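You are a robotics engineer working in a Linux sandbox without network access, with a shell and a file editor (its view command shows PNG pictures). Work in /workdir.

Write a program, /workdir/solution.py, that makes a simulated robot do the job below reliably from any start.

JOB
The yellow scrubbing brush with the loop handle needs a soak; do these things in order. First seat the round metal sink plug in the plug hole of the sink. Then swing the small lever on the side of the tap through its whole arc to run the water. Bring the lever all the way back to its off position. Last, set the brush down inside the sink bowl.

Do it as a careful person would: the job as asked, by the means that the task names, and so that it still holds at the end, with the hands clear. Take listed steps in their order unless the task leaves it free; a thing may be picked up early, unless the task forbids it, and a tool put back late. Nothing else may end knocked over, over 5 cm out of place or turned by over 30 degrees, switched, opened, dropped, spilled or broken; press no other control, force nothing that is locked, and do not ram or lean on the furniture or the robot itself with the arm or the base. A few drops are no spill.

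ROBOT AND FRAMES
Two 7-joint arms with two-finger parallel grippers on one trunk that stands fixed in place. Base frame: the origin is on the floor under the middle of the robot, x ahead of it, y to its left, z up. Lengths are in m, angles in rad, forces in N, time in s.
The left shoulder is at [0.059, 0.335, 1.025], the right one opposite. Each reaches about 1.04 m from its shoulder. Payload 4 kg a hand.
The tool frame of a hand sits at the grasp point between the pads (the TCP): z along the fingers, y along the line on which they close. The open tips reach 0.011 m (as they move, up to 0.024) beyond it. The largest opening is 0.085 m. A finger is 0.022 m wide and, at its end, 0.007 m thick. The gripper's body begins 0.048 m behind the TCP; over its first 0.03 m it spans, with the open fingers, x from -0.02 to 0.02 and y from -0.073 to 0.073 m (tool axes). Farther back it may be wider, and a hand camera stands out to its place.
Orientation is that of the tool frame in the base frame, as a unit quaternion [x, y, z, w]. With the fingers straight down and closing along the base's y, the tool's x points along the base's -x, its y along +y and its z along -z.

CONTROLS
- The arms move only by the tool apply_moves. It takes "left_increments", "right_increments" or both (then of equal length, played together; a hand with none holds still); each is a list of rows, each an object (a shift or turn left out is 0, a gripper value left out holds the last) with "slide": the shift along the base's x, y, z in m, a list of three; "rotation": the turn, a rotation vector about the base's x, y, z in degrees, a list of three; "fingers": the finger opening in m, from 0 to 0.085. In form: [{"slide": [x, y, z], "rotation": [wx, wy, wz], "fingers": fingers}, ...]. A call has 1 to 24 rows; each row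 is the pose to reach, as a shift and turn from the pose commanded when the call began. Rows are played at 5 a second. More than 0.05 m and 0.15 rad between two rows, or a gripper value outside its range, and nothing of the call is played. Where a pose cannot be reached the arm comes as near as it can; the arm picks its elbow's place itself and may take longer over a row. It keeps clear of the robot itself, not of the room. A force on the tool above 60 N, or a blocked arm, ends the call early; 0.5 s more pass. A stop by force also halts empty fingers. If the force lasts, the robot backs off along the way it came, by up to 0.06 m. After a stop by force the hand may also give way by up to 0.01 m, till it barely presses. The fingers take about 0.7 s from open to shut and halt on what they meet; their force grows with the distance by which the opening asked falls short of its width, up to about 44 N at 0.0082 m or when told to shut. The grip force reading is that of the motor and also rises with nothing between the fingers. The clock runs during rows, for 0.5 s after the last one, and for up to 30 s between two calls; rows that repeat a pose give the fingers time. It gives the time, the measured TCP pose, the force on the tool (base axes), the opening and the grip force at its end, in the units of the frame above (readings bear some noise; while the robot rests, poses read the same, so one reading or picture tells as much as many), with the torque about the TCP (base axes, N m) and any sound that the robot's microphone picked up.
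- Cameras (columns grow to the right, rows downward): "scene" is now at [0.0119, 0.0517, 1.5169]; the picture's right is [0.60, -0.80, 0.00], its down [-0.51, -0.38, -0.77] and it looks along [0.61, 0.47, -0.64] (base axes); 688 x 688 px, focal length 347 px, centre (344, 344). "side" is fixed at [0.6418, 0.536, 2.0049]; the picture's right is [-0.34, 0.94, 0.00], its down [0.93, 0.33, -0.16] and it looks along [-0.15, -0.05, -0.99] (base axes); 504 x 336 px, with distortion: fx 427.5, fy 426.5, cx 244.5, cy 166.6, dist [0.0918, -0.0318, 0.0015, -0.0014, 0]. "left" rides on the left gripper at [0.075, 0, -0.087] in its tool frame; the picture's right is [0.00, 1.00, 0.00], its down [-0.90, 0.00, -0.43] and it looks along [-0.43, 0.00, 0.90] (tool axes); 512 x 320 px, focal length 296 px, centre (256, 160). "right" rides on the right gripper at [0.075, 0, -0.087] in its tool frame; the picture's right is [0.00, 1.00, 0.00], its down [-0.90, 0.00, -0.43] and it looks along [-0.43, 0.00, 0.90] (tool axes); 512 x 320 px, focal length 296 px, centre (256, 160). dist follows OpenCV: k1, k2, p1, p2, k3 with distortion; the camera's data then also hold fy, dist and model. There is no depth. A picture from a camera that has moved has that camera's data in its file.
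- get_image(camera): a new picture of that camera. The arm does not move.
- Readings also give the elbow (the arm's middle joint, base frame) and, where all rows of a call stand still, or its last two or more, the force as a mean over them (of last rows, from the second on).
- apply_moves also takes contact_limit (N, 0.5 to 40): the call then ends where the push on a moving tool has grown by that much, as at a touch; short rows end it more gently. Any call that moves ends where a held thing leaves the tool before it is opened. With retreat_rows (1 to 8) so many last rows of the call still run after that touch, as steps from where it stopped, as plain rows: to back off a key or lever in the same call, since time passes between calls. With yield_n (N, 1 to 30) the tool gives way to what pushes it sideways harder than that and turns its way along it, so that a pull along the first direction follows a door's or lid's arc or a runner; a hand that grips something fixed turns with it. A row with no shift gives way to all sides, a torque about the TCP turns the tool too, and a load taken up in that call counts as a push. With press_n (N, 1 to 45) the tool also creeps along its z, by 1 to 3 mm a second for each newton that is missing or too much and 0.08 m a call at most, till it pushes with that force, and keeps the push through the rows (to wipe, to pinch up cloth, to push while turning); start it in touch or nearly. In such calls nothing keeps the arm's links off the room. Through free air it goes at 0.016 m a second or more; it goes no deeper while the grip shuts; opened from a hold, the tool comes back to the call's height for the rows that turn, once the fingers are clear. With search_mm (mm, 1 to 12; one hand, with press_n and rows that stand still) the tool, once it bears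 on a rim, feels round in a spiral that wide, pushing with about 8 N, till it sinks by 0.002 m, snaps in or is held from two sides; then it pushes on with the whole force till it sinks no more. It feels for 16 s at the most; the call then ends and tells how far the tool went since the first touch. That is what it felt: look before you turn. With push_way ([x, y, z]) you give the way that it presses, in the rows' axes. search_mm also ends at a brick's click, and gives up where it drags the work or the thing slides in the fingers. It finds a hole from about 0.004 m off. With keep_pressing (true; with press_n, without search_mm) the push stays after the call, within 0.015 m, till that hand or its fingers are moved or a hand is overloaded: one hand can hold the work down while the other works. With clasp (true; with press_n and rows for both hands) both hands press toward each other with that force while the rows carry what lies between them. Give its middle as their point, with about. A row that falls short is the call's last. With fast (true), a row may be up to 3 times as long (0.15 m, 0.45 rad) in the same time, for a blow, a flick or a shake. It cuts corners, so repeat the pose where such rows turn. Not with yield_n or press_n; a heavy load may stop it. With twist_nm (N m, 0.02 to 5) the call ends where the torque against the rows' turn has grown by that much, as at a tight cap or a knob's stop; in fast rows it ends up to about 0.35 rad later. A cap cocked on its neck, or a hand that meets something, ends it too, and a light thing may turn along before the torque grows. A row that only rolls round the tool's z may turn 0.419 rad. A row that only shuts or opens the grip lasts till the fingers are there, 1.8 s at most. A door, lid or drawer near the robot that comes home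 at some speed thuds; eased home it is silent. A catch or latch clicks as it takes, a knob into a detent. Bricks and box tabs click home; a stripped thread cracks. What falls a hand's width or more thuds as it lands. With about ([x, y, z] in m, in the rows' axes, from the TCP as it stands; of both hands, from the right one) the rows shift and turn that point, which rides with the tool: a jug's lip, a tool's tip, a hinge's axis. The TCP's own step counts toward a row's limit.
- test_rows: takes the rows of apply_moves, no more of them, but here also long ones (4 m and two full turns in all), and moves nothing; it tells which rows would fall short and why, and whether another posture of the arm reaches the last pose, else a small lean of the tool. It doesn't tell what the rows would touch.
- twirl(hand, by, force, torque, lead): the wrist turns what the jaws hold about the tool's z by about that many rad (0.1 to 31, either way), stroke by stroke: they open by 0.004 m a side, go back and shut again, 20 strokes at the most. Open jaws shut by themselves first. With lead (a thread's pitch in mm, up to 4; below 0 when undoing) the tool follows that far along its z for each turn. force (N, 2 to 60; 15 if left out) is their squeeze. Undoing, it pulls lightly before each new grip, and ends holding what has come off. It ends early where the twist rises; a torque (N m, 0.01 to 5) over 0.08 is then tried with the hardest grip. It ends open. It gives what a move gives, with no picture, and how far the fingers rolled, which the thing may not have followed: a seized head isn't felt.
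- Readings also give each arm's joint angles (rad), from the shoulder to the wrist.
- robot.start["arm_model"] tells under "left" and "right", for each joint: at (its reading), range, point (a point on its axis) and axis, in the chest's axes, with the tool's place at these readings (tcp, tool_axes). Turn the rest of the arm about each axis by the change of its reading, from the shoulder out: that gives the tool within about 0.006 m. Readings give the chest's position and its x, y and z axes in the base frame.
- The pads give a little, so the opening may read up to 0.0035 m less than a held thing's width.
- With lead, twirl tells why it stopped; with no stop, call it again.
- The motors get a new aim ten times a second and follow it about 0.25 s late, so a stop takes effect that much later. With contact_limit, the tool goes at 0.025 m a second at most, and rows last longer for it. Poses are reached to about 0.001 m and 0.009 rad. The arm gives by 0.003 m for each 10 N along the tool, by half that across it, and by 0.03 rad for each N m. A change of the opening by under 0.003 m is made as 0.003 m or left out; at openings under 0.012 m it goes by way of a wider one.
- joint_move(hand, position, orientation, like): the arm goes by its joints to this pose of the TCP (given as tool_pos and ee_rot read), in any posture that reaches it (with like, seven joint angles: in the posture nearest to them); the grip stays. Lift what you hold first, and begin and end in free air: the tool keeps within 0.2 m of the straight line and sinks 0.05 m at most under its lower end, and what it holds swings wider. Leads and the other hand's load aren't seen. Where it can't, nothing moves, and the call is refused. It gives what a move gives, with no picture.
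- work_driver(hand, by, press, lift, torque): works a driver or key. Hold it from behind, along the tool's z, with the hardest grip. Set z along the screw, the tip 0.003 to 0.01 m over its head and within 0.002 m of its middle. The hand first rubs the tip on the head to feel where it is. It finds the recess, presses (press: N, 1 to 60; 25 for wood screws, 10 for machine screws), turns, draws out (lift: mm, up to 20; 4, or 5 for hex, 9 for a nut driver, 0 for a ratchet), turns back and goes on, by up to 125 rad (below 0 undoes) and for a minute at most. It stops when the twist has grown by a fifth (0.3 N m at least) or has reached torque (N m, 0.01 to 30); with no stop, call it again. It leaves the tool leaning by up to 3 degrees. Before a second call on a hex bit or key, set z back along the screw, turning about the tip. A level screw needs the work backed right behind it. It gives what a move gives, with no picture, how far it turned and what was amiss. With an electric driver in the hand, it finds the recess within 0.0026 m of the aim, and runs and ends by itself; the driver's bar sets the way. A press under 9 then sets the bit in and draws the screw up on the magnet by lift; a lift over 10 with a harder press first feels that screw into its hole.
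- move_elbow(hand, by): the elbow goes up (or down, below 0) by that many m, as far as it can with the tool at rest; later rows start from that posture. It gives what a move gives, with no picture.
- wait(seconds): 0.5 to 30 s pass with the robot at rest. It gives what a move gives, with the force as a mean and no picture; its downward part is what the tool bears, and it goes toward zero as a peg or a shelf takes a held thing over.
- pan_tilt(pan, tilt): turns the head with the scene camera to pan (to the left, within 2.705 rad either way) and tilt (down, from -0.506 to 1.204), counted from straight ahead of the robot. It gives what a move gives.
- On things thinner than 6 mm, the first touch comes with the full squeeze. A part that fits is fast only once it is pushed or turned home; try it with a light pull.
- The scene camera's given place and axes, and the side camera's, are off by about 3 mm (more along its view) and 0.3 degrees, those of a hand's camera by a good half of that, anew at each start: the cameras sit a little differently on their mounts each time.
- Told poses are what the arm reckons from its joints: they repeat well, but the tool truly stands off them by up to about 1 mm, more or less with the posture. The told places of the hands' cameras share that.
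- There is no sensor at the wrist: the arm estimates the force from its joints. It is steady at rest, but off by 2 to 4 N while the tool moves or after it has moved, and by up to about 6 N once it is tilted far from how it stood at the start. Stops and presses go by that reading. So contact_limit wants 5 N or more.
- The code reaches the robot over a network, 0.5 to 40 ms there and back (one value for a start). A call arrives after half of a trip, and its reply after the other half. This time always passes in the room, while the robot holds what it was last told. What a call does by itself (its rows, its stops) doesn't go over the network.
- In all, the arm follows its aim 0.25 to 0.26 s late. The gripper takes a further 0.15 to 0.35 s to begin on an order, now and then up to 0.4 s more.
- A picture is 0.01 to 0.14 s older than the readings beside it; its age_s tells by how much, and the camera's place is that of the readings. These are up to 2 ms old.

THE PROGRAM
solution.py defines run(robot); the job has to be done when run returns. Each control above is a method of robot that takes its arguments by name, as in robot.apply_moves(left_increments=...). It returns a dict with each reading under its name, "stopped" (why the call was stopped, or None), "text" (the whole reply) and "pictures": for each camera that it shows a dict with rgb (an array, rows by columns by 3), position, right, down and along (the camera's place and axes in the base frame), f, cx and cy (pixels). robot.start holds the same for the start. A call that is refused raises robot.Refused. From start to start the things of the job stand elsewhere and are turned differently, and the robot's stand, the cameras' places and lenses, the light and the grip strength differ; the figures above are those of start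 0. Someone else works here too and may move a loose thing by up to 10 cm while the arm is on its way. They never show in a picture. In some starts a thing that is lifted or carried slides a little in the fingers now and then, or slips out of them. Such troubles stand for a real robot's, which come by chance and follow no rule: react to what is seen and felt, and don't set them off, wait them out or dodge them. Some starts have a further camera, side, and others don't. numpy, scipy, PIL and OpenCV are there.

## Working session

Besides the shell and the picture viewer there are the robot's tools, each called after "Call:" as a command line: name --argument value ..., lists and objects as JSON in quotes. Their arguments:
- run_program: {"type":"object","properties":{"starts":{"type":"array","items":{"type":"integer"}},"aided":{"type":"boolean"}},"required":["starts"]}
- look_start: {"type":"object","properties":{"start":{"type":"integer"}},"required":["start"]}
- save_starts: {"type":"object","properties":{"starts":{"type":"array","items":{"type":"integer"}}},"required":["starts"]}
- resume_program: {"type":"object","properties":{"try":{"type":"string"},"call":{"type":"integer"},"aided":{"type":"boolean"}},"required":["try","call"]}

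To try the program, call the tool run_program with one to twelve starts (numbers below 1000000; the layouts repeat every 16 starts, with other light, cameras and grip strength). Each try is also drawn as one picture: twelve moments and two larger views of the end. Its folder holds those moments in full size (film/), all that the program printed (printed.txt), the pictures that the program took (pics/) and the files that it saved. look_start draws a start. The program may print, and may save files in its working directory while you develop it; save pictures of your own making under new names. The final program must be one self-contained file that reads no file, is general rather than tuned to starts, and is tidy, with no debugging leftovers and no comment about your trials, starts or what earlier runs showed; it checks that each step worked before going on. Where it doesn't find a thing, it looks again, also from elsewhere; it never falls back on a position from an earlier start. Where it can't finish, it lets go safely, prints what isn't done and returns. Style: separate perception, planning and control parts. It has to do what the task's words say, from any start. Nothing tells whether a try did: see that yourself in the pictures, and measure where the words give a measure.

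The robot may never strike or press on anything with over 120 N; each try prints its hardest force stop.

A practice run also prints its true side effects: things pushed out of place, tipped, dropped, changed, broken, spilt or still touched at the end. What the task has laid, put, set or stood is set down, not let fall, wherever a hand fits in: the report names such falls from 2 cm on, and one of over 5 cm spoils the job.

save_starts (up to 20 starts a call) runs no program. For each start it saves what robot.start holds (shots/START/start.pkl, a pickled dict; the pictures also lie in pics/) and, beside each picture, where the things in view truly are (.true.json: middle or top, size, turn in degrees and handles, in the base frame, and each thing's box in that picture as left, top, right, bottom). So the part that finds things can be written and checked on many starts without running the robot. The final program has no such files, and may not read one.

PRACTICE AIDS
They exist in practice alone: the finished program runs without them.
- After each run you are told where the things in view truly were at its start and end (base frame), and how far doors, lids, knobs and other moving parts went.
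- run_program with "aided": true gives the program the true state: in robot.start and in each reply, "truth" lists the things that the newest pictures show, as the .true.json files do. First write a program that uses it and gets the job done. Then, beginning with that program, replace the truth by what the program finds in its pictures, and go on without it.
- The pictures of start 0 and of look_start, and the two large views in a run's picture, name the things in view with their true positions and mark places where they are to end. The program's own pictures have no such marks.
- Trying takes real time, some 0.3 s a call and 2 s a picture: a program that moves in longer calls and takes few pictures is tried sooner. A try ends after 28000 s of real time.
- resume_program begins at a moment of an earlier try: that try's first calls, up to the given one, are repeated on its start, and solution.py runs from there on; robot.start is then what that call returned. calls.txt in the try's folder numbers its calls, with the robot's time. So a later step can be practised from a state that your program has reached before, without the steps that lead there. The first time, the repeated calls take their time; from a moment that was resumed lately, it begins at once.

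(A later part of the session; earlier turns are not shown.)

```bash
cd /workdir && cat src/1_geometry.py src/2_*.py
```

```text
"""Plug the sink, run the tap, shut it again and set the scrubbing brush in the bowl.

The parts, in order: geometry, the shapes of the things and of the hand, perception, planning,
control, and the job that ties them together. The left arm does the work.
"""
import contextlib
import itertools
from collections import namedtuple

import cv2
import numpy as np
from scipy.spatial.transform import Rotation

# ======================================================================================
# Geometry
# ======================================================================================

X, Y, UP = np.eye(3)
rad = np.radians


class Trouble(Exception):
    """A step could not be carried out."""


class Pose(namedtuple("Pose", "p R")):
    """A place and an orientation in the base frame."""

    def at(self, local):
        return self.p + np.asarray(local, float) @ self.R.T

    def local(self, points):
        return (np.asarray(points, float) - self.p) @ self.R

    def shifted(self, by):
        return Pose(self.p + by, self.R)

    def backed(self, distance):
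        return self.shifted(-distance * self.R[:, 2])

    def times(self, other):
        return Pose(self.at(other.p), self.R @ other.R)

    def inverse(self):
        return Pose(-self.p @ self.R, self.R.T)


def length(v):
    return np.linalg.norm(v, axis=-1)


def unit(v):
    v = np.asarray(v, float)
    return v / np.maximum(length(v), 1e-9)[..., None]


def turn(axis, angle):
    """The rotation matrix, or matrices, about a unit axis."""
    return Rotation.from_rotvec(np.multiply.outer(angle, axis)).as_matrix()


def rotation_vector(matrix):
    return Rotation.from_matrix(matrix).as_rotvec()


def heading(angle):
    return np.stack([np.cos(angle), np.sin(angle), 0 * angle], -1)


def bearing(v):
    return np.arctan2(v[..., 1], v[..., 0])


def axes_from(z, x_hint):
    z = unit(z)
    x = unit(x_hint - z * (x_hint @ z))
    return np.column_stack([x, np.cross(z, x), z])


def grid(*axes):
    return np.stack(np.meshgrid(*axes, indexing="ij"), -1).reshape(-1, len(axes))


def distinct(places, apart):
    """Those of the places that lie apart from all the ones before them."""
    return [place for i, place in enumerate(places) if all(length(place - other) > apart for other in places[:i])]


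def polyline(corners, spacing):
    """Evenly spaced points along a chain of corners, and the chain's direction at each."""
    corners = np.asarray(corners, float)
    steps = np.diff(corners, axis=0)
    run = np.concatenate([[0], np.cumsum(length(steps))])
    count = max(1, round(run[-1] / spacing))
    where = (np.arange(count) + 0.5) * run[-1] / count
    piece = np.searchsorted(run, where) - 1
    tangents = unit(steps[piece])
    return corners[piece] + tangents * (where - run[piece])[:, None], tangents


def climb(score, start, steps, rounds=4):
    """Pattern search for the nearest peak; score takes a batch of parameter rows."""
    best, steps = np.array(start, float), np.array(steps, float)
    free = np.eye(len(best))[steps > 0]
    pairs = [a + s * b for a, b in itertools.combinations(free, 2) for s in (1, -1)]
    moves = np.array(list(free) + pairs)
    moves = np.vstack([np.zeros(len(best)), moves, -moves])
    for _ in range(rounds):
        for _ in range(12):
            values = score(best + moves * steps)
            winner = int(np.argmax(values))
            if winner == 0:
                break
            best += moves[winner] * steps
        steps /= 2
    return best, float(values[winner])


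# ======================================================================================
# Shapes. Sizes only: where the things stand is found in the pictures.
# ======================================================================================

# An outline is a set of points with a direction each. A point with a radius lies on the axis
# of a round part and stands for the silhouette that far to one side of it.
Outline = namedtuple("Outline", "points tangents radii")


def joined(*outlines):
    return Outline(*(np.concatenate(column) for column in zip(*outlines)))


def edge(corners, spacing):
    points, tangents = polyline(corners, spacing)
    return Outline(points, tangents, np.zeros(len(points)))


def tube(corners, radius, spacing):
    points, tangents, ones = edge(corners, spacing)
    return joined(*(Outline(points, tangents, ones + side * radius) for side in (1, -1)))


def ring(radius, height, count):
    around = np.arange(count) * 2 * np.pi / count
    return Outline(radius * heading(around) + height * UP, heading(around + np.pi / 2), np.zeros(count))


def moved(outline, pose):
    return Outline(pose.at(outline.points), outline.tangents @ pose.R.T, outline.radii)


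def rounded_box(half_width, front, back, corner, height):
    """The corners of a closed rounded rectangle, beginning at its front right."""
    centres = [(half_width - corner, front + corner), (half_width - corner, back - corner),
               (corner - half_width, back - corner), (corner - half_width, front + corner)]
    arcs = [np.array([x, y, height]) + corner * heading(rad(np.linspace(-90, 0, 5) + 90 * i))
            for i, (x, y) in enumerate(centres)]
    return np.vstack(arcs + [arcs[0][:1]])


# The sink's frame: origin in the middle of the plug hole, x to the right, y towards the wall.
USUAL_WORKTOP_HEIGHT = 0.9
BOWL_DEPTH = 0.170
BOWL_HALF_WIDTH, BOWL_FRONT, BOWL_BACK, BOWL_CORNER = 0.214, -0.2035, 0.141, 0.04
WORKTOP_FRONT, WALL = -0.345, 0.275
SINK_OUTLINE = joined(
    edge(rounded_box(0.2675, -0.253, 0.254, 0.02, BOWL_DEPTH + 0.001), 0.025),
    edge(rounded_box(0.233, -0.2165, 0.154, 0.048, BOWL_DEPTH), 0.02),
    edge(rounded_box(BOWL_HALF_WIDTH, BOWL_FRONT, BOWL_BACK, BOWL_CORNER, 0.003)[4:16], 0.025))
FLANGE_OUTLINE = ring(0.045, 0, 40)
DRAIN_OUTLINE = joined(FLANGE_OUTLINE, ring(0.0303, 0.001, 40), ring(0.02, 0.002, 24))
DRAIN_GAP, AROUND_DRAIN = ring(0.025, 0.001, 36), ring(0.054, 0, 36)

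# The tap's frame: origin where its upright axis meets the lever's axis, axes as the sink's.
TAP_ON_SINK = np.array([0, 0.205, 0.222])
TAP_OUTLINE = joined(
    tube([[0, 0, -0.038], [0, 0, 0.022]], 0.0195, 0.006),
    tube([[0, 0, 0.042], [0, 0, 0.19]], 0.01, 0.008),
    tube([[0.024, 0, 0], [0.066, 0, 0]], 0.017, 0.005),
    ring(0.0265, -0.05, 16))
SPOUT_AXIS = np.array([[0, 0.095 * (np.cos(a) - 1), 0.205 + 0.095 * np.sin(a)]
                       for a in rad(np.linspace(0, 180, 13))] + [[0, -0.19, 0.15]])
SPOUT_OUTLINE = tube(SPOUT_AXIS, 0.01, 0.01)
LEVER_FOOT, LEVER_TIP = np.array([0.0577, 0, 0.02]), np.array([0.064, 0, 0.1045])
LEVER_GRIP, LEVER_ARC = np.array([0.0622, 0, 0.081]), rad(40)
LEVER_OUTLINE = joined(tube([LEVER_FOOT, LEVER_TIP], 0.0046, 0.004),
                       moved(ring(0.0049, 0, 24), Pose(LEVER_TIP, np.eye(3))))

# The plug's frame: origin in the middle of its underside. Overturned, it rests on its rim and its knob, tilted about y.
PLUG_RADIUS, OVERTURNED_TILT = 0.034, rad(139)
KNOB = np.array([0, 0, 0.022])
PLUG_RIM = ring(PLUG_RADIUS, 0.002, 48)
PLUG_OUTLINE = joined(PLUG_RIM, ring(0.027, 0.006, 24), ring(0.01, 0.022, 16))
UNDERSIDE_OUTLINE = joined(ring(0.033, 0.001, 48), ring(0.028, 0, 16))


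def resting_plug(place, yaw, tilt):
    """The plug's pose, tilted, with its disc over a place on a surface and its rim touching that."""
    height = PLUG_RADIUS * np.sin(tilt) + 0.006 * max(0, -np.cos(tilt))
    return Pose(place + height * UP, turn(UP, yaw) @ turn(Y, tilt))


def overturned(plug):
    return plug.R[2, 2] < 0


# The brush's frame: origin under its middle, x towards its nose.
BRUSH_PLAN = np.array([[x, side * y, 0] for side in (1, -1) for x, y in (
    (-0.08, 0.0145), (-0.072, 0.023), (0.0385, 0.031), (0.053, 0.027), (0.0805, 0.006))])
BRUSH_PLATE = np.vstack([BRUSH_PLAN + 0.024 * UP, BRUSH_PLAN + 0.035 * UP])
BRISTLES = np.vstack([BRUSH_PLAN * [0.92, 0.92, 0], BRUSH_PLAN * [0.9, 0.85, 0] + 0.024 * UP])
HANDLE_AXIS = np.array([[-0.0645, 0, 0.037], [-0.062, 0, 0.0665], [-0.0515, 0, 0.0745],
                        [0.0375, 0, 0.0745], [0.049, 0, 0.0615], [0.055, 0, 0.037]])
HANDLE_SECTION = [0.0105, 0.014, 0.009] * unit([c for c in itertools.product((-1, 0, 1), repeat=3) if any(c)])
YELLOW_PARTS = [BRUSH_PLATE] + [np.vstack([a + HANDLE_SECTION, b + HANDLE_SECTION])
                                for a, b in zip(HANDLE_AXIS, HANDLE_AXIS[1:])]
BRUSH_CORNERS = np.vstack(YELLOW_PARTS + [BRISTLES])
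BRUSH_GRIP = np.array([0, 0, 0.0735])
BRUSH_MIDDLE = np.array([0, 0, 0.045])
BRUSH_ROLLS, LEANING_ROLLS = rad([0, 107, -107]), rad([20, -20, 80, -80])

# Bodies for clearance: rows of x, y, z, radius.
LEVER_BODY = np.array([[*point, 0.015] for point in np.linspace(LEVER_FOOT, LEVER_TIP, 5)])
PLUG_BODY = np.array([[*(0.026 * heading(a) + 0.008 * UP), 0.008] for a in rad(np.arange(0, 360, 45))]
                     + [[*KNOB, 0.01]])
BRUSH_BODY = np.array([[x, y, z, 0.018] for x in np.linspace(-0.063, 0.063, 6) for y in (-0.013, 0.013)
                       for z in (0.018, 0.03)] + [[x, 0, 0.07, 0.015] for x in np.linspace(-0.055, 0.04, 6)])

UPPER_ARM, FOREARM, WRIST_TO_TCP = 0.421, 0.314, 0.31
HAND_CAMERA, HAND_CAMERA_SLANT = np.array([0.075, 0, -0.087]), np.arcsin(0.43)


def finger_body(opening):
    pad = opening / 2 + 0.006
    tip = 0.0235 - 0.0125 * (opening / 0.085) ** 2
    return np.array([[x, side * y, z, r] for side in (1, -1) for x, y, z, r in (
        (0.005, pad, tip - 0.006, 0.007), (-0.005, pad, tip - 0.006, 0.007), (0, pad + 0.002, tip - 0.02, 0.012),
        (0, pad + 0.004, tip - 0.034, 0.014), (0, pad + 0.01, tip - 0.05, 0.02),
        (0, 0.035 + opening / 5, -0.058, 0.023))])


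def hand_body(opening):
    return np.vstack([finger_body(opening), [
        [0, 0, -0.09, 0.044], [0, 0, -0.135, 0.047], [0, 0, -0.18, 0.048], [0, 0, -0.225, 0.048],
        [0, 0, -0.265, 0.058], [0, 0, -0.31, 0.068], [0.08, 0, -0.098, 0.035], [0.05, 0, -0.115, 0.025],
        [0.06, 0.026, -0.163, 0.03], [0.06, -0.026, -0.163, 0.03]]])


def arm_body(shoulder, elbow, wrist):
    share = np.linspace(0, 1, 6)[:, None]
    centres = np.vstack([shoulder + (elbow - shoulder) * share[2:], elbow + (wrist - elbow) * share[1:-1]])
    return np.column_stack([centres, np.full(len(centres), 0.065)])


def placed(body, pose):
    return np.column_stack([pose.at(body[:, :3]), body[:, 3]])
```

```bash
cd /workdir && cat src/3_*.py
```

```text
# ======================================================================================
# Perception
# ======================================================================================

class Picture:
    """One camera picture, with the parts that the robot's own body hides marked as unseen."""

    def __init__(self, shot, own_body=()):
        self.rgb = np.ascontiguousarray(shot["rgb"], np.uint8)
        self.camera = Pose(np.array(shot["position"], float),
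                           np.column_stack([shot["right"], shot["down"], shot["along"]]))
        self.focal = float(shot["f"])
        self.centre = np.array([shot["cx"], shot["cy"]], float) - 0.5
        self.seen = np.zeros(self.rgb.shape[:2], np.uint8)
        self.seen[2:-2, 2:-2] = 1
        self._hide(own_body)
        self._edges = {}
        self._yellow = None

    def _hide(self, spheres):
        rows, columns = np.indices(self.seen.shape)
        rays = self.rays(np.stack([columns, rows], -1)).astype(np.float32)
        for *centre, radius in spheres:
            towards = centre - self.camera.p
            if length(towards) > 1.2 * radius:
                self.seen[rays @ towards.astype(np.float32) > np.sqrt(towards @ towards - radius ** 2)] = 0

    def project(self, points):
        local = self.camera.local(points)
        return self.centre + self.focal * local[..., :2] / np.maximum(local[..., 2:], 1e-3)

    def rays(self, pixels):
        flat = (np.asarray(pixels, float) - self.centre) / self.focal
        return unit(np.concatenate([flat, np.ones_like(flat[..., :1])], -1) @ self.camera.R.T)

    def on_level(self, pixels, height):
        """Where the rays through these pixels meet a level plane."""
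        rays = self.rays(pixels)
        return self.camera.p + rays * (height - self.camera.p[2]) / np.minimum(rays[..., 2:], -1e-3)

    def pixel_size(self, point):
        return length(point - self.camera.p) / self.focal

    @staticmethod
    def read(image, pixels):
        """An image's values at these pixels, zero outside of it."""
        flat = np.clip(pixels, -1e4, 1e4).astype(np.float32).reshape(-1, 2)
        padded = np.pad(flat, ((0, -len(flat) % 512), (0, 0))).reshape(-1, 512, 2)
        values = cv2.remap(image, padded, None, cv2.INTER_LINEAR).reshape((-1,) + image.shape[2:])
        return values[:len(flat)].reshape(pixels.shape[:-1] + image.shape[2:])

    def sees(self, points):
        return self.read(self.seen, self.project(points)) > 0

    def edges(self, blur):
        """Per pixel: the edge direction as a doubled angle, weighted by clarity, and whether it is seen."""
        if 0 not in self._edges:
            grey = cv2.GaussianBlur(self.rgb.mean(2, dtype=np.float32), (0, 0), 0.7)
            gx, gy = cv2.Sobel(grey, -1, 1, 0) / 8, cv2.Sobel(grey, -1, 0, 1) / 8
            energy = gx * gx + gy * gy
            grain = max(1.5, 6 * np.percentile(energy, 50))
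            weight = self.seen / (0.5 * energy + 0.5 * cv2.GaussianBlur(energy, (0, 0), 2.5) + grain)
            self._edges[0] = np.dstack([(gx * gx - gy * gy) * weight, 2 * gx * gy * weight]).astype(np.float32)
        if blur not in self._edges:
            self._edges[blur] = cv2.GaussianBlur(self._edges[0], (0, 0), blur)
        return np.dstack([self._edges[blur], self.seen])

    def yellow(self):
        """Per pixel: how surely it has the brush's strong yellow, from 0 to 1."""
        if self._yellow is None:
            rgb = cv2.GaussianBlur(self.rgb.astype(np.float32), (0, 0), 0.7)
            low, high = rgb.min(2), rgb.max(2)
            pale = (low > 0.74 * high) & (high > 70) & (high < 250) & (self.seen > 0)
            if pale.sum() > 500:
                white = np.median(rgb[pale] / high[pale, None], 0)
                rgb = rgb / white
            red, green, blue = np.moveaxis(rgb + 4, 2, 0)
            strength = np.clip(((red - blue) / red - 0.24) / 0.14, 0, 1)
            hue = (green - blue) / np.maximum(red - blue, 1)
            self._yellow = (strength * np.clip((0.3 - np.abs(hue - 0.76)) / 0.1, 0, 1)
                            * np.clip((red - 25) / 20, 0, 1)).astype(np.float32)
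        return self._yellow


def outline_match(pictures, outline, places, turns, blur, curved=False):
    """How well the pictures' edges follow an outline, for a batch of poses: near 0 by chance, about 1 at best.

    With curved, edges that all run one way count for nothing, so that wires cannot pass for a slim ellipse.
    """
    points = places[:, None] + outline.points @ np.swapaxes(turns, -1, -2)
    tangents = np.broadcast_to(outline.tangents @ np.swapaxes(turns, -1, -2), points.shape)
    total, count = 0, 0
    for picture in pictures:
        contour = points
        if outline.radii.any():
            contour = points + outline.radii[:, None] * unit(np.cross(tangents, points - picture.camera.p))
        pixels = picture.project(contour)
        dx, dy = np.moveaxis(unit(picture.project(contour + 1e-3 * tangents) - pixels), -1, 0)
        wanted = np.stack([dy * dy - dx * dx, -2 * dx * dy])
        if curved:
            wanted -= wanted.mean(-1, keepdims=True)
        a, b, seen = np.moveaxis(picture.read(picture.edges(blur), pixels), -1, 0)
        total = total + (seen * (a * wanted[0] + b * wanted[1])).sum(-1)
        count = count + seen.sum(-1)
    return total / np.maximum(count, 0.5 * len(pictures) * len(outline.points))


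def pose_rows(rows):
    """Places and orientations from rows of x, y, z, yaw, pitch, roll."""
    return rows[:, :3], Rotation.from_euler("ZYX", rows[:, 3:6]).as_matrix()


def row_of(pose):
    return np.concatenate([pose.p, Rotation.from_matrix(pose.R).as_euler("ZYX")])


def pose_of(row):
    places, turns = pose_rows(np.array([row]))
    return Pose(places[0], turns[0])


def fit_outline(pictures, outline, pose, free, blurs=(3, 1.5, 0.7)):
    """Move a pose till the outline lies on the edges; free marks which of x, y, z, yaw, pitch, roll may change."""
    row = row_of(pose)
    pixel = min(picture.pixel_size(pose.p) for picture in pictures)
    size = length(outline.points).max()
    scale = np.array(free) * pixel * np.array([1, 1, 1, 1 / size, 1 / size, 1 / size])
    for blur in blurs:
        row, match = climb(lambda rows: outline_match(pictures, outline, *pose_rows(rows), blur),
                           row, scale * blur, rounds=3)
    return pose_of(row), match


def best_places(pictures, outline, places, orientation, blur, count, apart, curved=False):
    """The few distinct places among many at which an outline matches best."""
    values = np.concatenate([outline_match(pictures, outline, places[i:i + 2000], orientation, blur, curved)
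                             for i in range(0, len(places), 2000)] or [np.zeros(0)])
    found = []
    while len(found) < count and len(values) and values.max() > 0:
        found.append(places[np.argmax(values)])
        values[length(places - found[-1]) < apart] = 0
    return found


def level_patch(centre, reach, spacing):
    side = np.arange(-reach, reach + 1e-6, spacing)
    return centre + grid(side, side, [0.0])


def room_direction(picture, height):
    """The direction, within a quarter turn, in which the long level edges of the room run."""
    lines = cv2.createLineSegmentDetector().detect(cv2.cvtColor(picture.rgb, cv2.COLOR_RGB2GRAY))[0]
    if lines is None:
        return 0.0
    pixels = lines.reshape(-1, 2, 2)
    ends = picture.on_level(pixels, height)
    near = (length(ends - picture.camera.p).max(1) < 1.6) & picture.sees(ends.mean(1))
    weights = near * length(pixels[:, 1] - pixels[:, 0])
    angles = rad(np.arange(0, 90, 0.5))
    votes = np.exp(60 * (np.cos(4 * (bearing(ends[:, 1] - ends[:, 0]) - angles[:, None])) - 1)) @ weights
    return angles[np.argmax(votes)]


WHOLE_SINK = joined(SINK_OUTLINE, ring(0.045, 0, 16), ring(0.0303, 0.001, 16),
                    moved(TAP_OUTLINE, Pose(TAP_ON_SINK, np.eye(3))))


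def find_sink(picture):
    """The sink's pose, and its match, from one overview picture."""
    square = room_direction(picture, USUAL_WORKTOP_HEIGHT)
    places = level_patch((USUAL_WORKTOP_HEIGHT - BOWL_DEPTH) * UP, 1.3, 0.012)
    places = places[(length(places[:, :2]) > 0.4) & (length(places[:, :2]) < 1.3) & picture.sees(places)]
    fits = []
    for yaw in square + rad([0, 90, 180, 270]):
        orientation = turn(UP, yaw)
        facing = places[unit(places * [1, 1, 0]) @ orientation[:, 1] > 0.5]
        for place in best_places([picture], SINK_OUTLINE, facing, orientation, 3, 3, 0.04):
            fits.append(fit_outline([picture], WHOLE_SINK, Pose(place, orientation), (1, 1, 1, 1, 0, 0)))
    return max(fits, key=lambda fit: fit[1], default=(None, 0))


def refine_sink(pictures, rough):
    """The sink's edges run close together and can pass for each other, so the places all round are tried too."""
    free, side = (1, 1, 1, 1, 0, 0), np.linspace(-0.009, 0.009, 13)
    near, _ = fit_outline(pictures, WHOLE_SINK, rough, free, (6, 3, 1.5))
    places = best_places(pictures, WHOLE_SINK, near.p + grid(side, side, side), near.R, 1.5, 5, 0.004)
    fits = [fit_outline(pictures, WHOLE_SINK, Pose(place, near.R), free, (1.5, 0.7)) for place in places]
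    return max(fits, key=lambda fit: fit[1], default=(near, 0))


def find_near(pictures, outline, near, reach, free=(1, 1, 0, 0, 0, 0)):
    """The pose of an outline, and its match, within reach of where it is expected."""
    places = best_places(pictures, outline, level_patch(near.p, reach, 0.001), near.R, 1.5, 4, 0.003)
    fits = [fit_outline(pictures, outline, Pose(place, near.R), free, (1.5, 0.7)) for place in places]
    return max(fits, key=lambda fit: fit[1], default=(near, 0))


def find_drain(picture, sink):
    return find_near([picture], DRAIN_OUTLINE, sink, 0.016)


def drain_darkness(picture, sink):
    """Near 1 where the black gap of the open drain shows, near 0 where something bright covers it."""
    drain, _ = find_drain(picture, sink)
    levels = []
    for circle, share in ((DRAIN_GAP, 75), (AROUND_DRAIN, 50)):
        points = drain.at(circle.points)
        points = points[picture.sees(points)]
        if len(points) < 8:
            return 1.0
        levels.append(np.percentile(picture.read(picture.rgb, picture.project(points)).mean(1), share))
    return 1 - levels[0] / max(levels[1], 1)


def find_swing(pictures, outline, tap, axis, angles, slack=(0.0,)):
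    """The angle by which a part of the tap stands turned about one of the tap's axes; its place may have slack."""
    turns = tap.R @ turn(axis, angles)
    values = np.max([outline_match(pictures, outline, np.tile(tap.at(offset), (len(angles), 1)), turns, 1)
                     - 30 * length(offset) for offset in grid(slack, slack, slack)], 0)
    return angles[np.argmax(values)], values.max()


def find_spout(pictures, tap):
    return find_swing(pictures, SPOUT_OUTLINE, tap, UP, rad(np.arange(-80, 80, 0.5)))


def find_lever(pictures, tap):
    return find_swing(pictures, LEVER_OUTLINE, tap, X, rad(np.arange(-15, 60, 0.25)), (-0.001, 0, 0.001))


def find_tap(pictures, near):
    """The tap's pose and its match: first from its body, then from its body and its lever together."""
    fits = []
    for rise in (-0.003, 0, 0.003):
        tap, _ = find_near(pictures, TAP_OUTLINE, near.shifted(rise * UP), 0.012)
        lever = moved(LEVER_OUTLINE, Pose(np.zeros(3), turn(X, find_lever(pictures, tap)[0])))
        fits.append(fit_outline(pictures, joined(TAP_OUTLINE, lever), tap, (1, 1, 0, 0, 0, 0)))
    return max(fits, key=lambda fit: fit[1])


def bowl_margin(local):
    """How far points of the sink's frame lie inside the bowl's walls; below 0 outside."""
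    half = np.array([BOWL_HALF_WIDTH, (BOWL_BACK - BOWL_FRONT) / 2]) - BOWL_CORNER
    beyond = np.abs(local[..., :2] - [0, (BOWL_BACK + BOWL_FRONT) / 2]) - half
    return BOWL_CORNER - length(np.maximum(beyond, 0)) - np.minimum(beyond.max(-1), 0)


def resting_places(picture, sink, stride, above=0.0):
    """Per surface, the worktop and the bowl's floor: the pixels that show it, and the places under them."""
    rows, columns = picture.seen.shape
    pixels = grid(np.arange(0, columns, stride), np.arange(0, rows, stride))
    pixels = pixels[picture.seen[pixels[:, 1], pixels[:, 0]] > 0]
    for level in (BOWL_DEPTH, 0.0):
        places = picture.on_level(pixels, sink.p[2] + level + above) - above * UP
        local = sink.local(places)
        on_worktop = (local[:, 1] > WORKTOP_FRONT) & (local[:, 1] < WALL) & (length(places[:, :2]) < 1.15)
        valid = on_worktop & (bowl_margin(local) < 0) if level else bowl_margin(local) > 0.015
        yield pixels[valid], places[valid]


def plug_likeness(picture, pose):
    """How well the plug's outline matches; less where it is partly hidden, on yellow or only a few pixels wide."""
    outline = UNDERSIDE_OUTLINE if overturned(pose) else PLUG_OUTLINE
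    match = outline_match([picture], outline, pose.p[None], pose.R, 1, curved=True)[0]
    shown = picture.sees(pose.at(PLUG_RIM.points)).mean()
    yellow = picture.read(picture.yellow(), picture.project(pose.at(0.8 * PLUG_RIM.points))).mean()
    return match * min(1, 0.3 + shown) - 0.25 * yellow - 20 * picture.pixel_size(pose.p)


def upright_plugs(picture, sink):
    """Poses in which the plug may lie with its knob up. The open drain is left out."""
    far = picture.pixel_size(sink.p) > 0.0018
    keep_off = 0.028 if far or drain_darkness(picture, sink) > 0.45 else -1
    for _, places in resting_places(picture, sink, 2 if far else 3):
        places = places[length(places - sink.p) > keep_off]
        for place in best_places([picture], PLUG_OUTLINE, places, np.eye(3), 1.5 if far else 3, 6, 0.012):
            pose, _ = fit_outline([picture], PLUG_OUTLINE, Pose(place, np.eye(3)), (1, 1, 0, 0, 0, 0))
            if length(pose.p - sink.p) > keep_off:
                yield pose


def overturned_plugs(picture, sink):
    """Poses in which the plug may lie on its rim and its knob, at places seen from near and from well above."""
    for _, places in resting_places(picture, sink, 3, above=resting_plug(0, 0, OVERTURNED_TILT).p[2]):
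        places = places[(picture.pixel_size(places) < 0.0016) & (unit(picture.camera.p - places)[:, 2] > 0.5)]
        for yaw in rad(np.arange(0, 360, 15)):
            lift, tilted = resting_plug(0, yaw, OVERTURNED_TILT)
            for place in best_places([picture], UNDERSIDE_OUTLINE, places + lift, tilted, 3, 2, 0.03, curved=True):
                pose, _ = fit_outline([picture], UNDERSIDE_OUTLINE, Pose(place, tilted), (1, 1, 0, 1, 0, 0))
                if length((pose.p - sink.p)[:2]) > 0.045:
                    yield pose


def find_plugs(picture, sink):
    """Poses in which the plug may lie, each with its likeness, the best first. Overturned, it needs a better match."""
    fits = [(pose, plug_likeness(picture, pose)) for pose in upright_plugs(picture, sink)]
    if all(likeness < 0.5 for _, likeness in fits):
        fits += [(pose, plug_likeness(picture, pose) - 0.08) for pose in overturned_plugs(picture, sink)]
    return sorted(fits, key=lambda fit: -fit[1])


def find_seated_plug(picture, hole):
    """The plug's pose at the hole, its match, and how far it is off the middle of the flange that shows around it."""
    flange, _ = find_near([picture], FLANGE_OUTLINE, hole, 0.005, (1, 1, 1, 0, 0, 0))
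    plug, match = find_near([picture], PLUG_OUTLINE, Pose(flange.p, np.eye(3)), 0.015)
    offset, covered = plug.p - flange.p, drain_darkness(picture, hole) < 0.6
    return Pose(hole.p + offset, plug.R), match * covered, length(offset)


def track_plug(picture, near):
    """The pose of the plug in the hand, close to where it is expected."""
    return find_near([picture], PLUG_OUTLINE, near, 0.008, (1, 1, 1, 0, 0, 0))


def window(image, zoom, corner, size):
    """A part of a scaled image, zero beyond its border."""
    return cv2.warpAffine(image, np.column_stack([zoom * np.eye(2), -corner]), (int(size[0]), int(size[1])))


def silhouette(hulls, shape):
    mask = np.zeros(shape, np.uint8)
    for hull in hulls:
        cv2.fillConvexPoly(mask, cv2.convexHull(np.int32(hull * 16)), 1, cv2.LINE_8, 4)
    return mask


def brush_match(picture, pose, enough=0.3):
    """The share of yellow within the brush's silhouette, less that around it; lower unless enough of it is in view."""
    if picture.camera.local(pose.at(BRUSH_CORNERS))[:, 2].min() < 0.04:
        return 0.0
    pixel = picture.pixel_size(pose.at(BRUSH_MIDDLE))
    zoom, band = min(1, pixel / 0.001), int(np.clip(0.01 / pixel, 3, 10))
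    hulls = [zoom * picture.project(pose.at(part)) for part in YELLOW_PARTS + [BRISTLES]]
    corner = np.floor(np.vstack(hulls).min(0)) - band
    size = np.minimum(np.vstack(hulls).max(0) - corner + band + 2, 400).astype(int)
    *hulls, bristles = [hull - corner for hull in hulls]
    inside = silhouette(hulls, size[::-1])
    area = cv2.countNonZero(inside)
    if pose.local(picture.camera.p)[2] < BRISTLES[:, 2].max():
        inside &= 1 - silhouette([bristles], size[::-1])
    around = cv2.dilate(inside, np.ones((2 * band + 1, 2 * band + 1), np.uint8)) - inside
    seen, yellow = (window(image, zoom, corner, size) for image in (picture.seen, picture.yellow()))
    shown = cv2.countNonZero(inside & seen) / max(area, 1)
    return min(1, shown / enough) * (cv2.mean(yellow, inside & seen)[0] - cv2.mean(yellow, around & seen)[0])


def resting_brush(row):
    """The brush's pose from a row: x and y of its middle, the height of its lowest point, yaw, pitch and roll."""
    orientation = Rotation.from_euler("ZYX", row[3:]).as_matrix()
    place = row[:3] - orientation @ BRUSH_MIDDLE
    place[2] = row[2] - (BRUSH_CORNERS @ orientation[2]).min()
    return Pose(place, orientation)


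def fit_brush(picture, start):
    """Move a rough row onto the yellow. Unless it stands or lies flat, the brush may rest on something low."""
    flat = start[5] in BRUSH_ROLLS

    def rating(row, enough):
        lift = row[2] - start[2]
        doubt = 0.03 * (start[5] != 0) + 0.07 * (not flat) + 0.08 * abs(row[4]) + max(1.5 * lift, -15 * lift)
        return brush_match(picture, resting_brush(row), enough) - doubt

    steps = (0.005, 0.005, 0, 0.1, 0, 0) if flat else (0.004, 0.004, 0.004, 0.08, 0.1, 0.2)
    best, _ = climb(lambda rows: [rating(row, 0.3) for row in rows], start, steps)
    return resting_brush(best), rating(best, 0.55)


def yellow_spots(picture, sink):
    """Places on the worktop and in the bowl over which the picture shows much yellow."""
    for pixels, places in resting_places(picture, sink, 3, above=BRUSH_MIDDLE[2]):
        if len(places):
            width = np.clip(0.025 / picture.pixel_size(places[len(places) // 2]), 4, 30)
            values = picture.read(cv2.GaussianBlur(picture.yellow() * picture.seen, (0, 0), width), pixels)
            for _ in range(3):
                if values.max() > 0.15:
                    yield (place := places[np.argmax(values)])
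                    values[length(places - place) < 0.08] = 0


def rough_brushes(picture, spot, roll):
    """For every heading: the row near a spot at which the brush covers the most yellow and the least else."""
    half, reach = 40, 20
    zoom, centre = picture.pixel_size(spot + BRUSH_MIDDLE) / 0.003, picture.project(spot + BRUSH_MIDDLE)
    evidence = window((2 * picture.yellow() - 1) * picture.seen, zoom, zoom * centre - half - reach,
                      [2 * (half + reach)] * 2)
    for yaw in rad(np.arange(0, 360, 15)):
        row = np.array([*spot, yaw, 0, roll])
        pose = resting_brush(row)
        middle = picture.project(pose.at(BRUSH_MIDDLE))
        hulls = [half + zoom * (picture.project(pose.at(part)) - middle) for part in YELLOW_PARTS]
        cover = cv2.matchTemplate(evidence, np.float32(silhouette(hulls, (2 * half,) * 2)), cv2.TM_CCORR)
        shift = np.array(cv2.minMaxLoc(cover)[3]) - reach
        row[:2] = picture.on_level(centre + shift / zoom, pose.at(BRUSH_MIDDLE)[2])[:2]
        yield row


def find_brushes(picture, sink):
    """Poses in which the brush may stand, lie or lean, each with its match, the best first."""
    spots, fits = list(yellow_spots(picture, sink)), []
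    for rolls, count in ((BRUSH_ROLLS, 3), (LEANING_ROLLS, 1)):
        for roll in rolls:
            rows = [row for spot in spots for row in rough_brushes(picture, spot, roll)]
            rows.sort(key=lambda row: -brush_match(picture, resting_brush(row)))
            fits += [fit_brush(picture, row) for row in rows[:count]]
        fits.sort(key=lambda fit: -fit[1])
        if not fits or not 0.25 < fits[0][1] < 0.75 or picture.pixel_size(fits[0][0].p) > 0.0015:
            break
    return fits
```

```bash
cd /workdir && cat src/4_*.py
```

```text
# ======================================================================================
# Planning
# ======================================================================================

STRAIGHT_DOWN = axes_from(-UP, -X)
ROW_SHIFT, LOADED_ROW_SHIFT, ROW_TURN = 0.045, 0.03, 0.12
GOOD_GAP = 0.03
CARRY_HEIGHT = 0.05
FAR_LOOK, NEAR_LOOK, SEARCH_HEIGHT = 0.125, 0.055, 0.17
PLUG_OPENING = 0.045
NOTHING = np.zeros((0, 4))

# The tool's pose in the frame of the thing, the opening with which the fingers arrive, and the least and
# the greatest opening that tell of a proper grip.
Grasp = namedtuple("Grasp", "hold opening widths")


class OutOfReach(Trouble):
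    """No pose or route was found for the arm."""


def pointing_down(yaw, tilt):
    """Fingers down, the camera on the side opposite to yaw, the fingers leaning towards yaw."""
    return turn(UP, yaw) @ turn(Y, -tilt) @ STRAIGHT_DOWN


def resting_pose(shoulder, azimuth):
    """High up and drawn in, in a direction from the shoulder."""
    return Pose(shoulder + 0.35 * heading(azimuth) + 0.2 * UP, pointing_down(azimuth - rad(40), 0))


def yaw_and_lean(orientation):
    """Split a tool orientation into a turn about the vertical and a lean that follows it."""
    axis = np.cross(-UP, orientation[:, 2])
    lean = unit(axis) * np.arctan2(length(axis), -orientation[2, 2])
    yaw = bearing(-(Rotation.from_rotvec(-lean).as_matrix() @ orientation)[:, 0])
    return yaw, turn(UP, -yaw) @ lean


def straight(start, goal, spacing=ROW_SHIFT):
    """Rows along a line, turning the short way."""
    shift, swing = goal.p - start.p, rotation_vector(goal.R @ start.R.T)
    count = int(max(1, np.ceil(length(shift) / spacing), np.ceil(length(swing) / ROW_TURN)))
    return [Pose(start.p + shift * share, Rotation.from_rotvec(swing * share).as_matrix() @ start.R)
            for share in np.arange(1, count + 1) / count]


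def working_body(opening):
    """The hand at work: its fingertips are meant to come close to things."""
    body = hand_body(opening)
    body[:, 3] -= np.interp(body[:, 2], [-0.06, 0.01], [0, 0.028])
    return body


def looking(tool, distance):
    """Backed off from a pose so that its place lies in the middle of the hand camera's picture."""
    aside = (distance - HAND_CAMERA[2]) * np.tan(HAND_CAMERA_SLANT) - HAND_CAMERA[0]
    return Pose(tool.at([aside, 0, -distance]), tool.R)


def grasp_poses(tool):
    return [tool, tool.backed(NEAR_LOOK), looking(tool, FAR_LOOK), tool.shifted(CARRY_HEIGHT * UP)]


def disc_pose(plug, lean, side):
    """The fingers across an overturned plug's disc, the hand leaning over its high side; side 1 has the camera on top."""
    across = plug.R[:, 1]
    inward = turn(across, lean) @ -UP
    return Pose(plug.at(0.002 * UP), axes_from(inward, side * np.cross(across, inward))).backed(0.002)


def setting_poses(tool):
    return [tool, tool.backed(0.08), tool.shifted(0.12 * UP)]


def lever_pose(tap, angle, orientation):
    return Pose(tap.at(turn(X, angle) @ LEVER_GRIP), orientation)


def lever_arc(tap, start, end, orientation):
    count = int(np.clip(abs(end - start) / rad(1.2), 1, 24))
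    return [lever_pose(tap, angle, orientation) for angle in np.linspace(start, end, count + 1)[1:]]


def lever_angle(tap, point):
    _, y, z = tap.local(point)
    return np.arctan2(-y, z)


class Planner:
    """Chooses grasps, places and routes that the arm can reach and that keep it off the kitchen."""

    def __init__(self, shoulder):
        self.shoulder = shoulder
        self.sink = self.tap = None
        self.spout = NOTHING
        self.things = {}

    def set_sink(self, sink, tap, spout_angle):
        self.sink, self.tap = sink, tap
        axis = polyline(np.vstack([[0, 0, -0.05], SPOUT_AXIS]), 0.02)[0]
        self.spout = placed(np.column_stack([axis, np.full(len(axis), 0.016)]),
                            Pose(tap.p, tap.R @ turn(UP, spout_angle)))

    def note_lever(self):
        """Keep clear of the lever from now on."""
        self.things["lever"] = placed(LEVER_BODY, self.tap)

    def posture(self, pose):
        """With the elbow up: its place, the wrist's, the last joint's angle, and the ease (below 0 near a limit)."""
        wrist = pose.backed(WRIST_TO_TCP).p
        span, out = length(wrist - self.shoulder), unit(wrist - self.shoulder)
        above = unit(UP - out * out[2])
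        along = min(UPPER_ARM, (UPPER_ARM ** 2 - FOREARM ** 2 + span ** 2) / (2 * span))
        elbow = self.shoulder + along * out + np.sqrt(UPPER_ARM ** 2 - along ** 2) * above
        forearm, (_, y, z) = unit(wrist - elbow), pose.R.T
        hinge = unit(np.cross(forearm, z))
        bend = np.arccos(np.clip(forearm @ z, -1, 1))
        twist = np.arccos(np.clip(np.cross(above, out) @ hinge, -1, 1))
        roll = np.arctan2(np.cross(hinge, y) @ z, hinge @ y) % (2 * np.pi) - np.pi
        forward = (elbow - self.shoulder) @ heading(bearing(out)) / UPPER_ARM
        ease = min((0.71 - span) * 10, (span - 0.28) * 10, 0.4 + forward, 1.9 - bend, 2 * (bend - 0.25), 2.3 - twist,
                   2.85 - abs(roll))
        return elbow, wrist, roll, ease

    def wrist_turn(self, start, goal):
        return abs(self.posture(goal)[2] - self.posture(start)[2])

    def gap(self, spheres):
        """The least distance from these spheres to the worktop, the bowl, the wall, the tap and the known things."""
        local = self.sink.local(spheres[:, :3])
        beside = np.maximum(bowl_margin(local), WORKTOP_FRONT - local[:, 1])
        over = local[:, 2] - BOWL_DEPTH - 0.003
        worktop = np.where((beside > 0) & (over > 0), np.hypot(beside, over), np.maximum(beside, over))
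        fixed = np.minimum(np.minimum(worktop, local[:, 2]), WALL - local[:, 1])
        others = np.vstack([self.spout, *self.things.values()])
        loose = (length(spheres[:, None, :3] - others[:, :3]) - others[:, 3]).min(1)
        return (np.minimum(fixed, loose) - spheres[:, 3]).min()

    def rate(self, poses, body):
        """The gap and the ease at each of some poses of the tool."""
        ratings = []
        for pose in poses:
            elbow, wrist, _, ease = self.posture(pose)
            ratings.append((self.gap(np.vstack([placed(body, pose), arm_body(self.shoulder, elbow, wrist)])), ease))
        return np.transpose(ratings)

    def merit(self, poses, body):
        """Up to 2 for poses with room to spare and far from the arm's limits; below 0 for impossible ones."""
        gap, ease = self.rate(poses, body).min(1)
        if gap < 0.004 or ease < 0:
            return min(gap - 0.004, ease)
        return min(gap / 0.045, 1) + min(ease / 0.45, 1)

    def sweep(self, start, goal, loaded):
        """Rows along a line, turning the way that keeps the last joint off its stop and a load level."""
        (yaw0, lean0), (yaw1, lean1) = yaw_and_lean(start.R), yaw_and_lean(goal.R)
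        around = (bearing(goal.p - self.shoulder) - bearing(start.p - self.shoulder) + np.pi) % (2 * np.pi) - np.pi
        expected = around - (self.posture(goal)[2] - self.posture(start)[2])
        swing = expected + (yaw1 - yaw0 - expected + np.pi) % (2 * np.pi) - np.pi
        with_lean, after_lean = (swing, 0) if loaded else (0, swing)
        lean1 = turn(UP, after_lean) @ lean1
        count = int(max(1, np.ceil(length(goal.p - start.p) / (LOADED_ROW_SHIFT if loaded else ROW_SHIFT)),
                        np.ceil((abs(swing) + length(lean1 - lean0)) / ROW_TURN)))
        rows = []
        for share in np.arange(1, count + 1) / count:
            lean = Rotation.from_rotvec(lean0 + (lean1 - lean0) * share).as_matrix()
            orientation = turn(UP, yaw0 + with_lean * share) @ lean @ turn(UP, after_lean * share) @ STRAIGHT_DOWN
            rows.append(Pose(start.p + (goal.p - start.p) * share, orientation))
        return rows

    def detours(self, start, goal):
        """Lists of stops between two poses: none, then ever higher up and farther from the wall."""
        yield []
        top = max(start.p[2], goal.p[2])
        for rise, pull in sorted(itertools.product((0, 0.04, 0.09, 0.15, 0.22), (0, 0.05, 0.11, 0.18)), key=sum):
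            first, last = (pose.shifted((top + rise - pose.p[2]) * UP) for pose in (start, goal))
            back = -pull * self.sink.R[:, 1]
            yield [first.shifted(back), last.shifted(back)]
            if pull:
                yield [first, last.shifted(back)]
                yield [first.shifted(back), last]
        worktop = self.sink.p[2] + BOWL_DEPTH
        for height, radius in itertools.product((0.07, 0.12, 0.18), (0.36, 0.28)):
            ends = [pose.shifted(max(0, worktop + height - pose.p[2]) * UP) for pose in (start, goal)]
            drawn_in = [Pose(self.shoulder + radius * heading(bearing(pose.p - self.shoulder)) + 0.44 * UP, pose.R)
                        .backed(-WRIST_TO_TCP) for pose in ends]
            yield ends[:1] + drawn_in + ends[1:]

    def route(self, start, goal, body, loaded):
        """Rows from one pose to another by the first way that is clear, else by the least tight one."""
        end_gaps, end_eases = self.rate([start, goal], body)
        ease_wanted = min(0.05, *end_eases) - 0.05
        least_lack, fallback = np.inf, None
        for detour in self.detours(start, goal):
            stops = [start] + detour + [goal]
            rows = [row for a, b in zip(stops, stops[1:]) if length(a.p - b.p) + np.abs(a.R - b.R).max() > 1e-6
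                    for row in self.sweep(a, b, loaded)] or [goal]
            gaps, eases = self.rate(rows, body)
            from_ends = np.array([[length((row.p - end.p)[:2]) for end in (start, goal)] for row in rows])
            gaps_wanted = np.minimum((end_gaps + 0.25 * from_ends).min(1), GOOD_GAP) - 0.004
            lack = max(0, (gaps_wanted - gaps).max()) + max(0, ease_wanted - eases.min()) / 10
            if lack == 0:
                return rows
            if lack < least_lack and gaps.min() > min(0.004, *end_gaps) - 0.004 and eases.min() > ease_wanted - 0.15:
                least_lack, fallback = lack, rows
        if fallback is None:
            raise OutOfReach("there is no clear route")
        return fallback

    def best(self, options, poses_of, body, what):
        """The option of most merit among pairs of a cost and an option."""
        top, choice = 0, None
        for cost, option in sorted(options, key=lambda pair: pair[0]):
            if 12 - cost <= top:
                break
            merit = self.merit(poses_of(option), body)
            if merit > 0 and 10 + merit - cost > top:
                top, choice = 10 + merit - cost, option
        if choice is None:
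            raise OutOfReach(f"the hand cannot reach {what}")
        return choice

    def view(self, target, start):
        """A pose from which the hand's camera looks down on a point, high enough to clear what may stand there."""
        options = []
        for yaw, tilt, extra in grid(rad(np.arange(0, 360, 15)), rad(np.arange(-30, 46, 15)), (0, 0.06, 0.12)):
            pose = looking(Pose(target, pointing_down(yaw, tilt)), 0.22 + extra)
            if pose.p[2] - target[2] > SEARCH_HEIGHT:
                options.append((self.wrist_turn(start, pose) / 2 + abs(tilt) + 3 * extra, pose))
        return self.best(options, lambda pose: [pose], hand_body(0.085), "a place to look from")

    def plug_grasp(self, plug, start):
        return self.disc_grasp(plug, start) if overturned(plug) else self.knob_grasp(plug, start)

    def knob_grasp(self, plug, start):
        """By the knob, leaning about the line on which the fingers close."""
        wanted = bearing(plug.p - self.shoulder) - rad(35)
        options = []
        for swing, tilt in grid(rad(np.arange(-180, 180, 10)), rad([15, 22, 30, -8, -15, -22])):
            tool = Pose(plug.at(KNOB), pointing_down(wanted + swing, tilt)).backed(0.0155)
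            options.append((abs(swing) / 3 + 2 * abs(tilt - rad(15)) + self.wrist_turn(start, tool) / 20, tool))
        tool = self.best(options, grasp_poses, working_body(PLUG_OPENING), "the plug")
        return Grasp(plug.inverse().times(tool), PLUG_OPENING, (0.014, 0.026))

    def disc_grasp(self, plug, start):
        """An overturned plug is taken with as much lean as may be, which is the room for tipping it up afterwards."""
        options = []
        for lean, side in grid(rad(np.arange(-45, 56, 5)), (1, -1)):
            tool = disc_pose(plug, lean, side)
            options.append((4 * (rad(55) - lean) + self.wrist_turn(start, tool) / 20, tool))
        tool = self.best(options, lambda tool: [tool, tool.backed(NEAR_LOOK), tool.shifted(CARRY_HEIGHT * UP)],
                         working_body(0.085), "the overturned plug")
        return Grasp(plug.inverse().times(tool), 0.085, (0.06, 0.074))

    def brush_grasp(self, brush, start):
        """By the handle's bar; a brush on its side by the upper edge of its plate and bristles."""
        standing = brush.R[2, 2] > 0.7
        upper = np.sign(brush.R[2, 1])
        point, inward = (BRUSH_GRIP, -UP) if standing else (np.array([0, 0.02 * upper, 0.0185]), -upper * Y)
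        options = []
        for pitch, roll, nose in grid(rad(np.arange(-40, 41, 8)), rad(np.arange(-32, 33, 8)), (1, -1)):
            orientation = turn(X, roll) @ turn(Y if standing else UP, pitch) @ axes_from(inward, nose * X)
            tool = brush.times(Pose(point, orientation).backed(0.006 if standing else 0.012))
            slant = 0.6 * abs(pitch) + (1.3 if standing else 2.5) * abs(roll)
            options.append((slant + self.wrist_turn(start, tool) / 20, tool))
        opening = 0.06 if standing else 0.07
        tool = self.best(options, grasp_poses, working_body(opening), "the brush")
        return Grasp(brush.inverse().times(tool), opening, (0.016, 0.05))

    def plug_seat(self, hold):
        """The plug's pose in the hole, turned so that the arm keeps away from the spout and the rim."""
        hand_yaw, _ = yaw_and_lean(hold.R)
        wanted = bearing(self.sink.R[:, 1]) - rad(25) - hand_yaw
        options = [(abs(swing) / 2, Pose(self.sink.p, turn(UP, wanted + swing)))
                   for swing in rad(np.arange(-180, 180, 10))]

        def poses_of(seat):
            tool = seat.times(hold)
            return [tool, tool.backed(0.07), self.over_hole(tool.R)]

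        return self.best(options, poses_of, working_body(PLUG_OPENING), "the plug hole")

    def plug_rest(self, hold, start):
        """Where in the bowl to let go of an overturned plug: tipped up so far that it settles with its knob up,
        or else as it is, with room over its high side for a better grasp."""
        options, tilts = [], [*rad([25, 35, 45, 55]), OVERTURNED_TILT]
        for x, y, yaw, tilt in grid((-0.14, -0.09, 0.09, 0.14), (-0.1, -0.03, 0.04), rad(np.arange(0, 360, 15)), tilts):
            plug = resting_plug(self.sink.at([x, y, 0]), yaw, tilt)
            options.append((3 * tilt + self.wrist_turn(start, plug.times(hold)) / 10, plug))

        def poses_of(plug):
            return setting_poses(plug.times(hold)) + ([disc_pose(plug, rad(50), 1)] if overturned(plug) else [])

        return self.best(options, poses_of, working_body(0.085), "a place to turn the plug over")

    def over_hole(self, orientation):
        """The pose from which the camera sees the hole past a plug in the hand."""
        return Pose(self.sink.p - orientation @ [0.044, 0, 0.14], orientation)

    def brush_place(self, hold, start):
        """The brush's pose on the bowl's floor, clear of the plug and the walls, with room for the hand."""
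        roll = BRUSH_ROLLS[np.argmin(np.abs(BRUSH_ROLLS - row_of(start.times(hold.inverse()))[5]))]
        options = []
        across, along = np.arange(-0.15, 0.151, 0.0375), np.arange(-0.13, 0.08, 0.035)
        for x, y, yaw in grid(across, along, rad(np.arange(0, 360, 15))):
            brush = resting_brush(np.array([*self.sink.at([x, y, 0]), yaw + bearing(self.sink.R[:, 0]), 0, roll]))
            local = self.sink.local(brush.at(BRUSH_CORNERS))
            spine = self.sink.local(brush.at(BRUSH_BODY[:, :3]))
            free = min(bowl_margin(local).min(), length(spine[:, :2]).min() - 0.018 - PLUG_RADIUS)
            if free > 0.018:
                options.append((max(0, 0.045 - free) * 25 + self.wrist_turn(start, brush.times(hold)) / 6, brush))
        return self.best(options, lambda brush: setting_poses(brush.times(hold)), working_body(0.06),
                         "a free place in the bowl")

    def lever_fork(self):
        """The orientation in which the parted fingers straddle the lever from its free side, camera on top."""
        mid_arc = self.tap.R @ turn(X, rad(20)) @ UP
        options = []
        for swing, dip in itertools.product(rad(np.arange(22, 63, 4)), rad(np.arange(12, 41, 4))):
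            z = self.tap.R @ [-np.cos(swing) * np.cos(dip), np.sin(swing) * np.cos(dip), -np.sin(dip)]
            options.append((2 * abs(swing - rad(38)) + 2 * abs(dip - rad(24)), axes_from(z, mid_arc)))

        def poses_of(orientation):
            poses = [lever_pose(self.tap, angle, orientation) for angle in rad([-6, 20, 45])]
            return poses + [pose.backed(0.08) for pose in poses]

        return self.best(options, poses_of, working_body(0.045), "the lever")

    def lane(self, tool, thing):
        """On the worktop far from the bowl: a first stop along the free strip near the front edge, else None."""
        x, y, _ = self.sink.local(thing.p)
        far = abs(x) - BOWL_HALF_WIDTH - 0.2
        if far < 0.03:
            return None
        inward = np.clip(y, WORKTOP_FRONT + 0.1, WORKTOP_FRONT + 0.155) - y
        return tool.shifted(self.sink.R @ [-np.sign(x) * min(far, 0.2), inward, 0])
```

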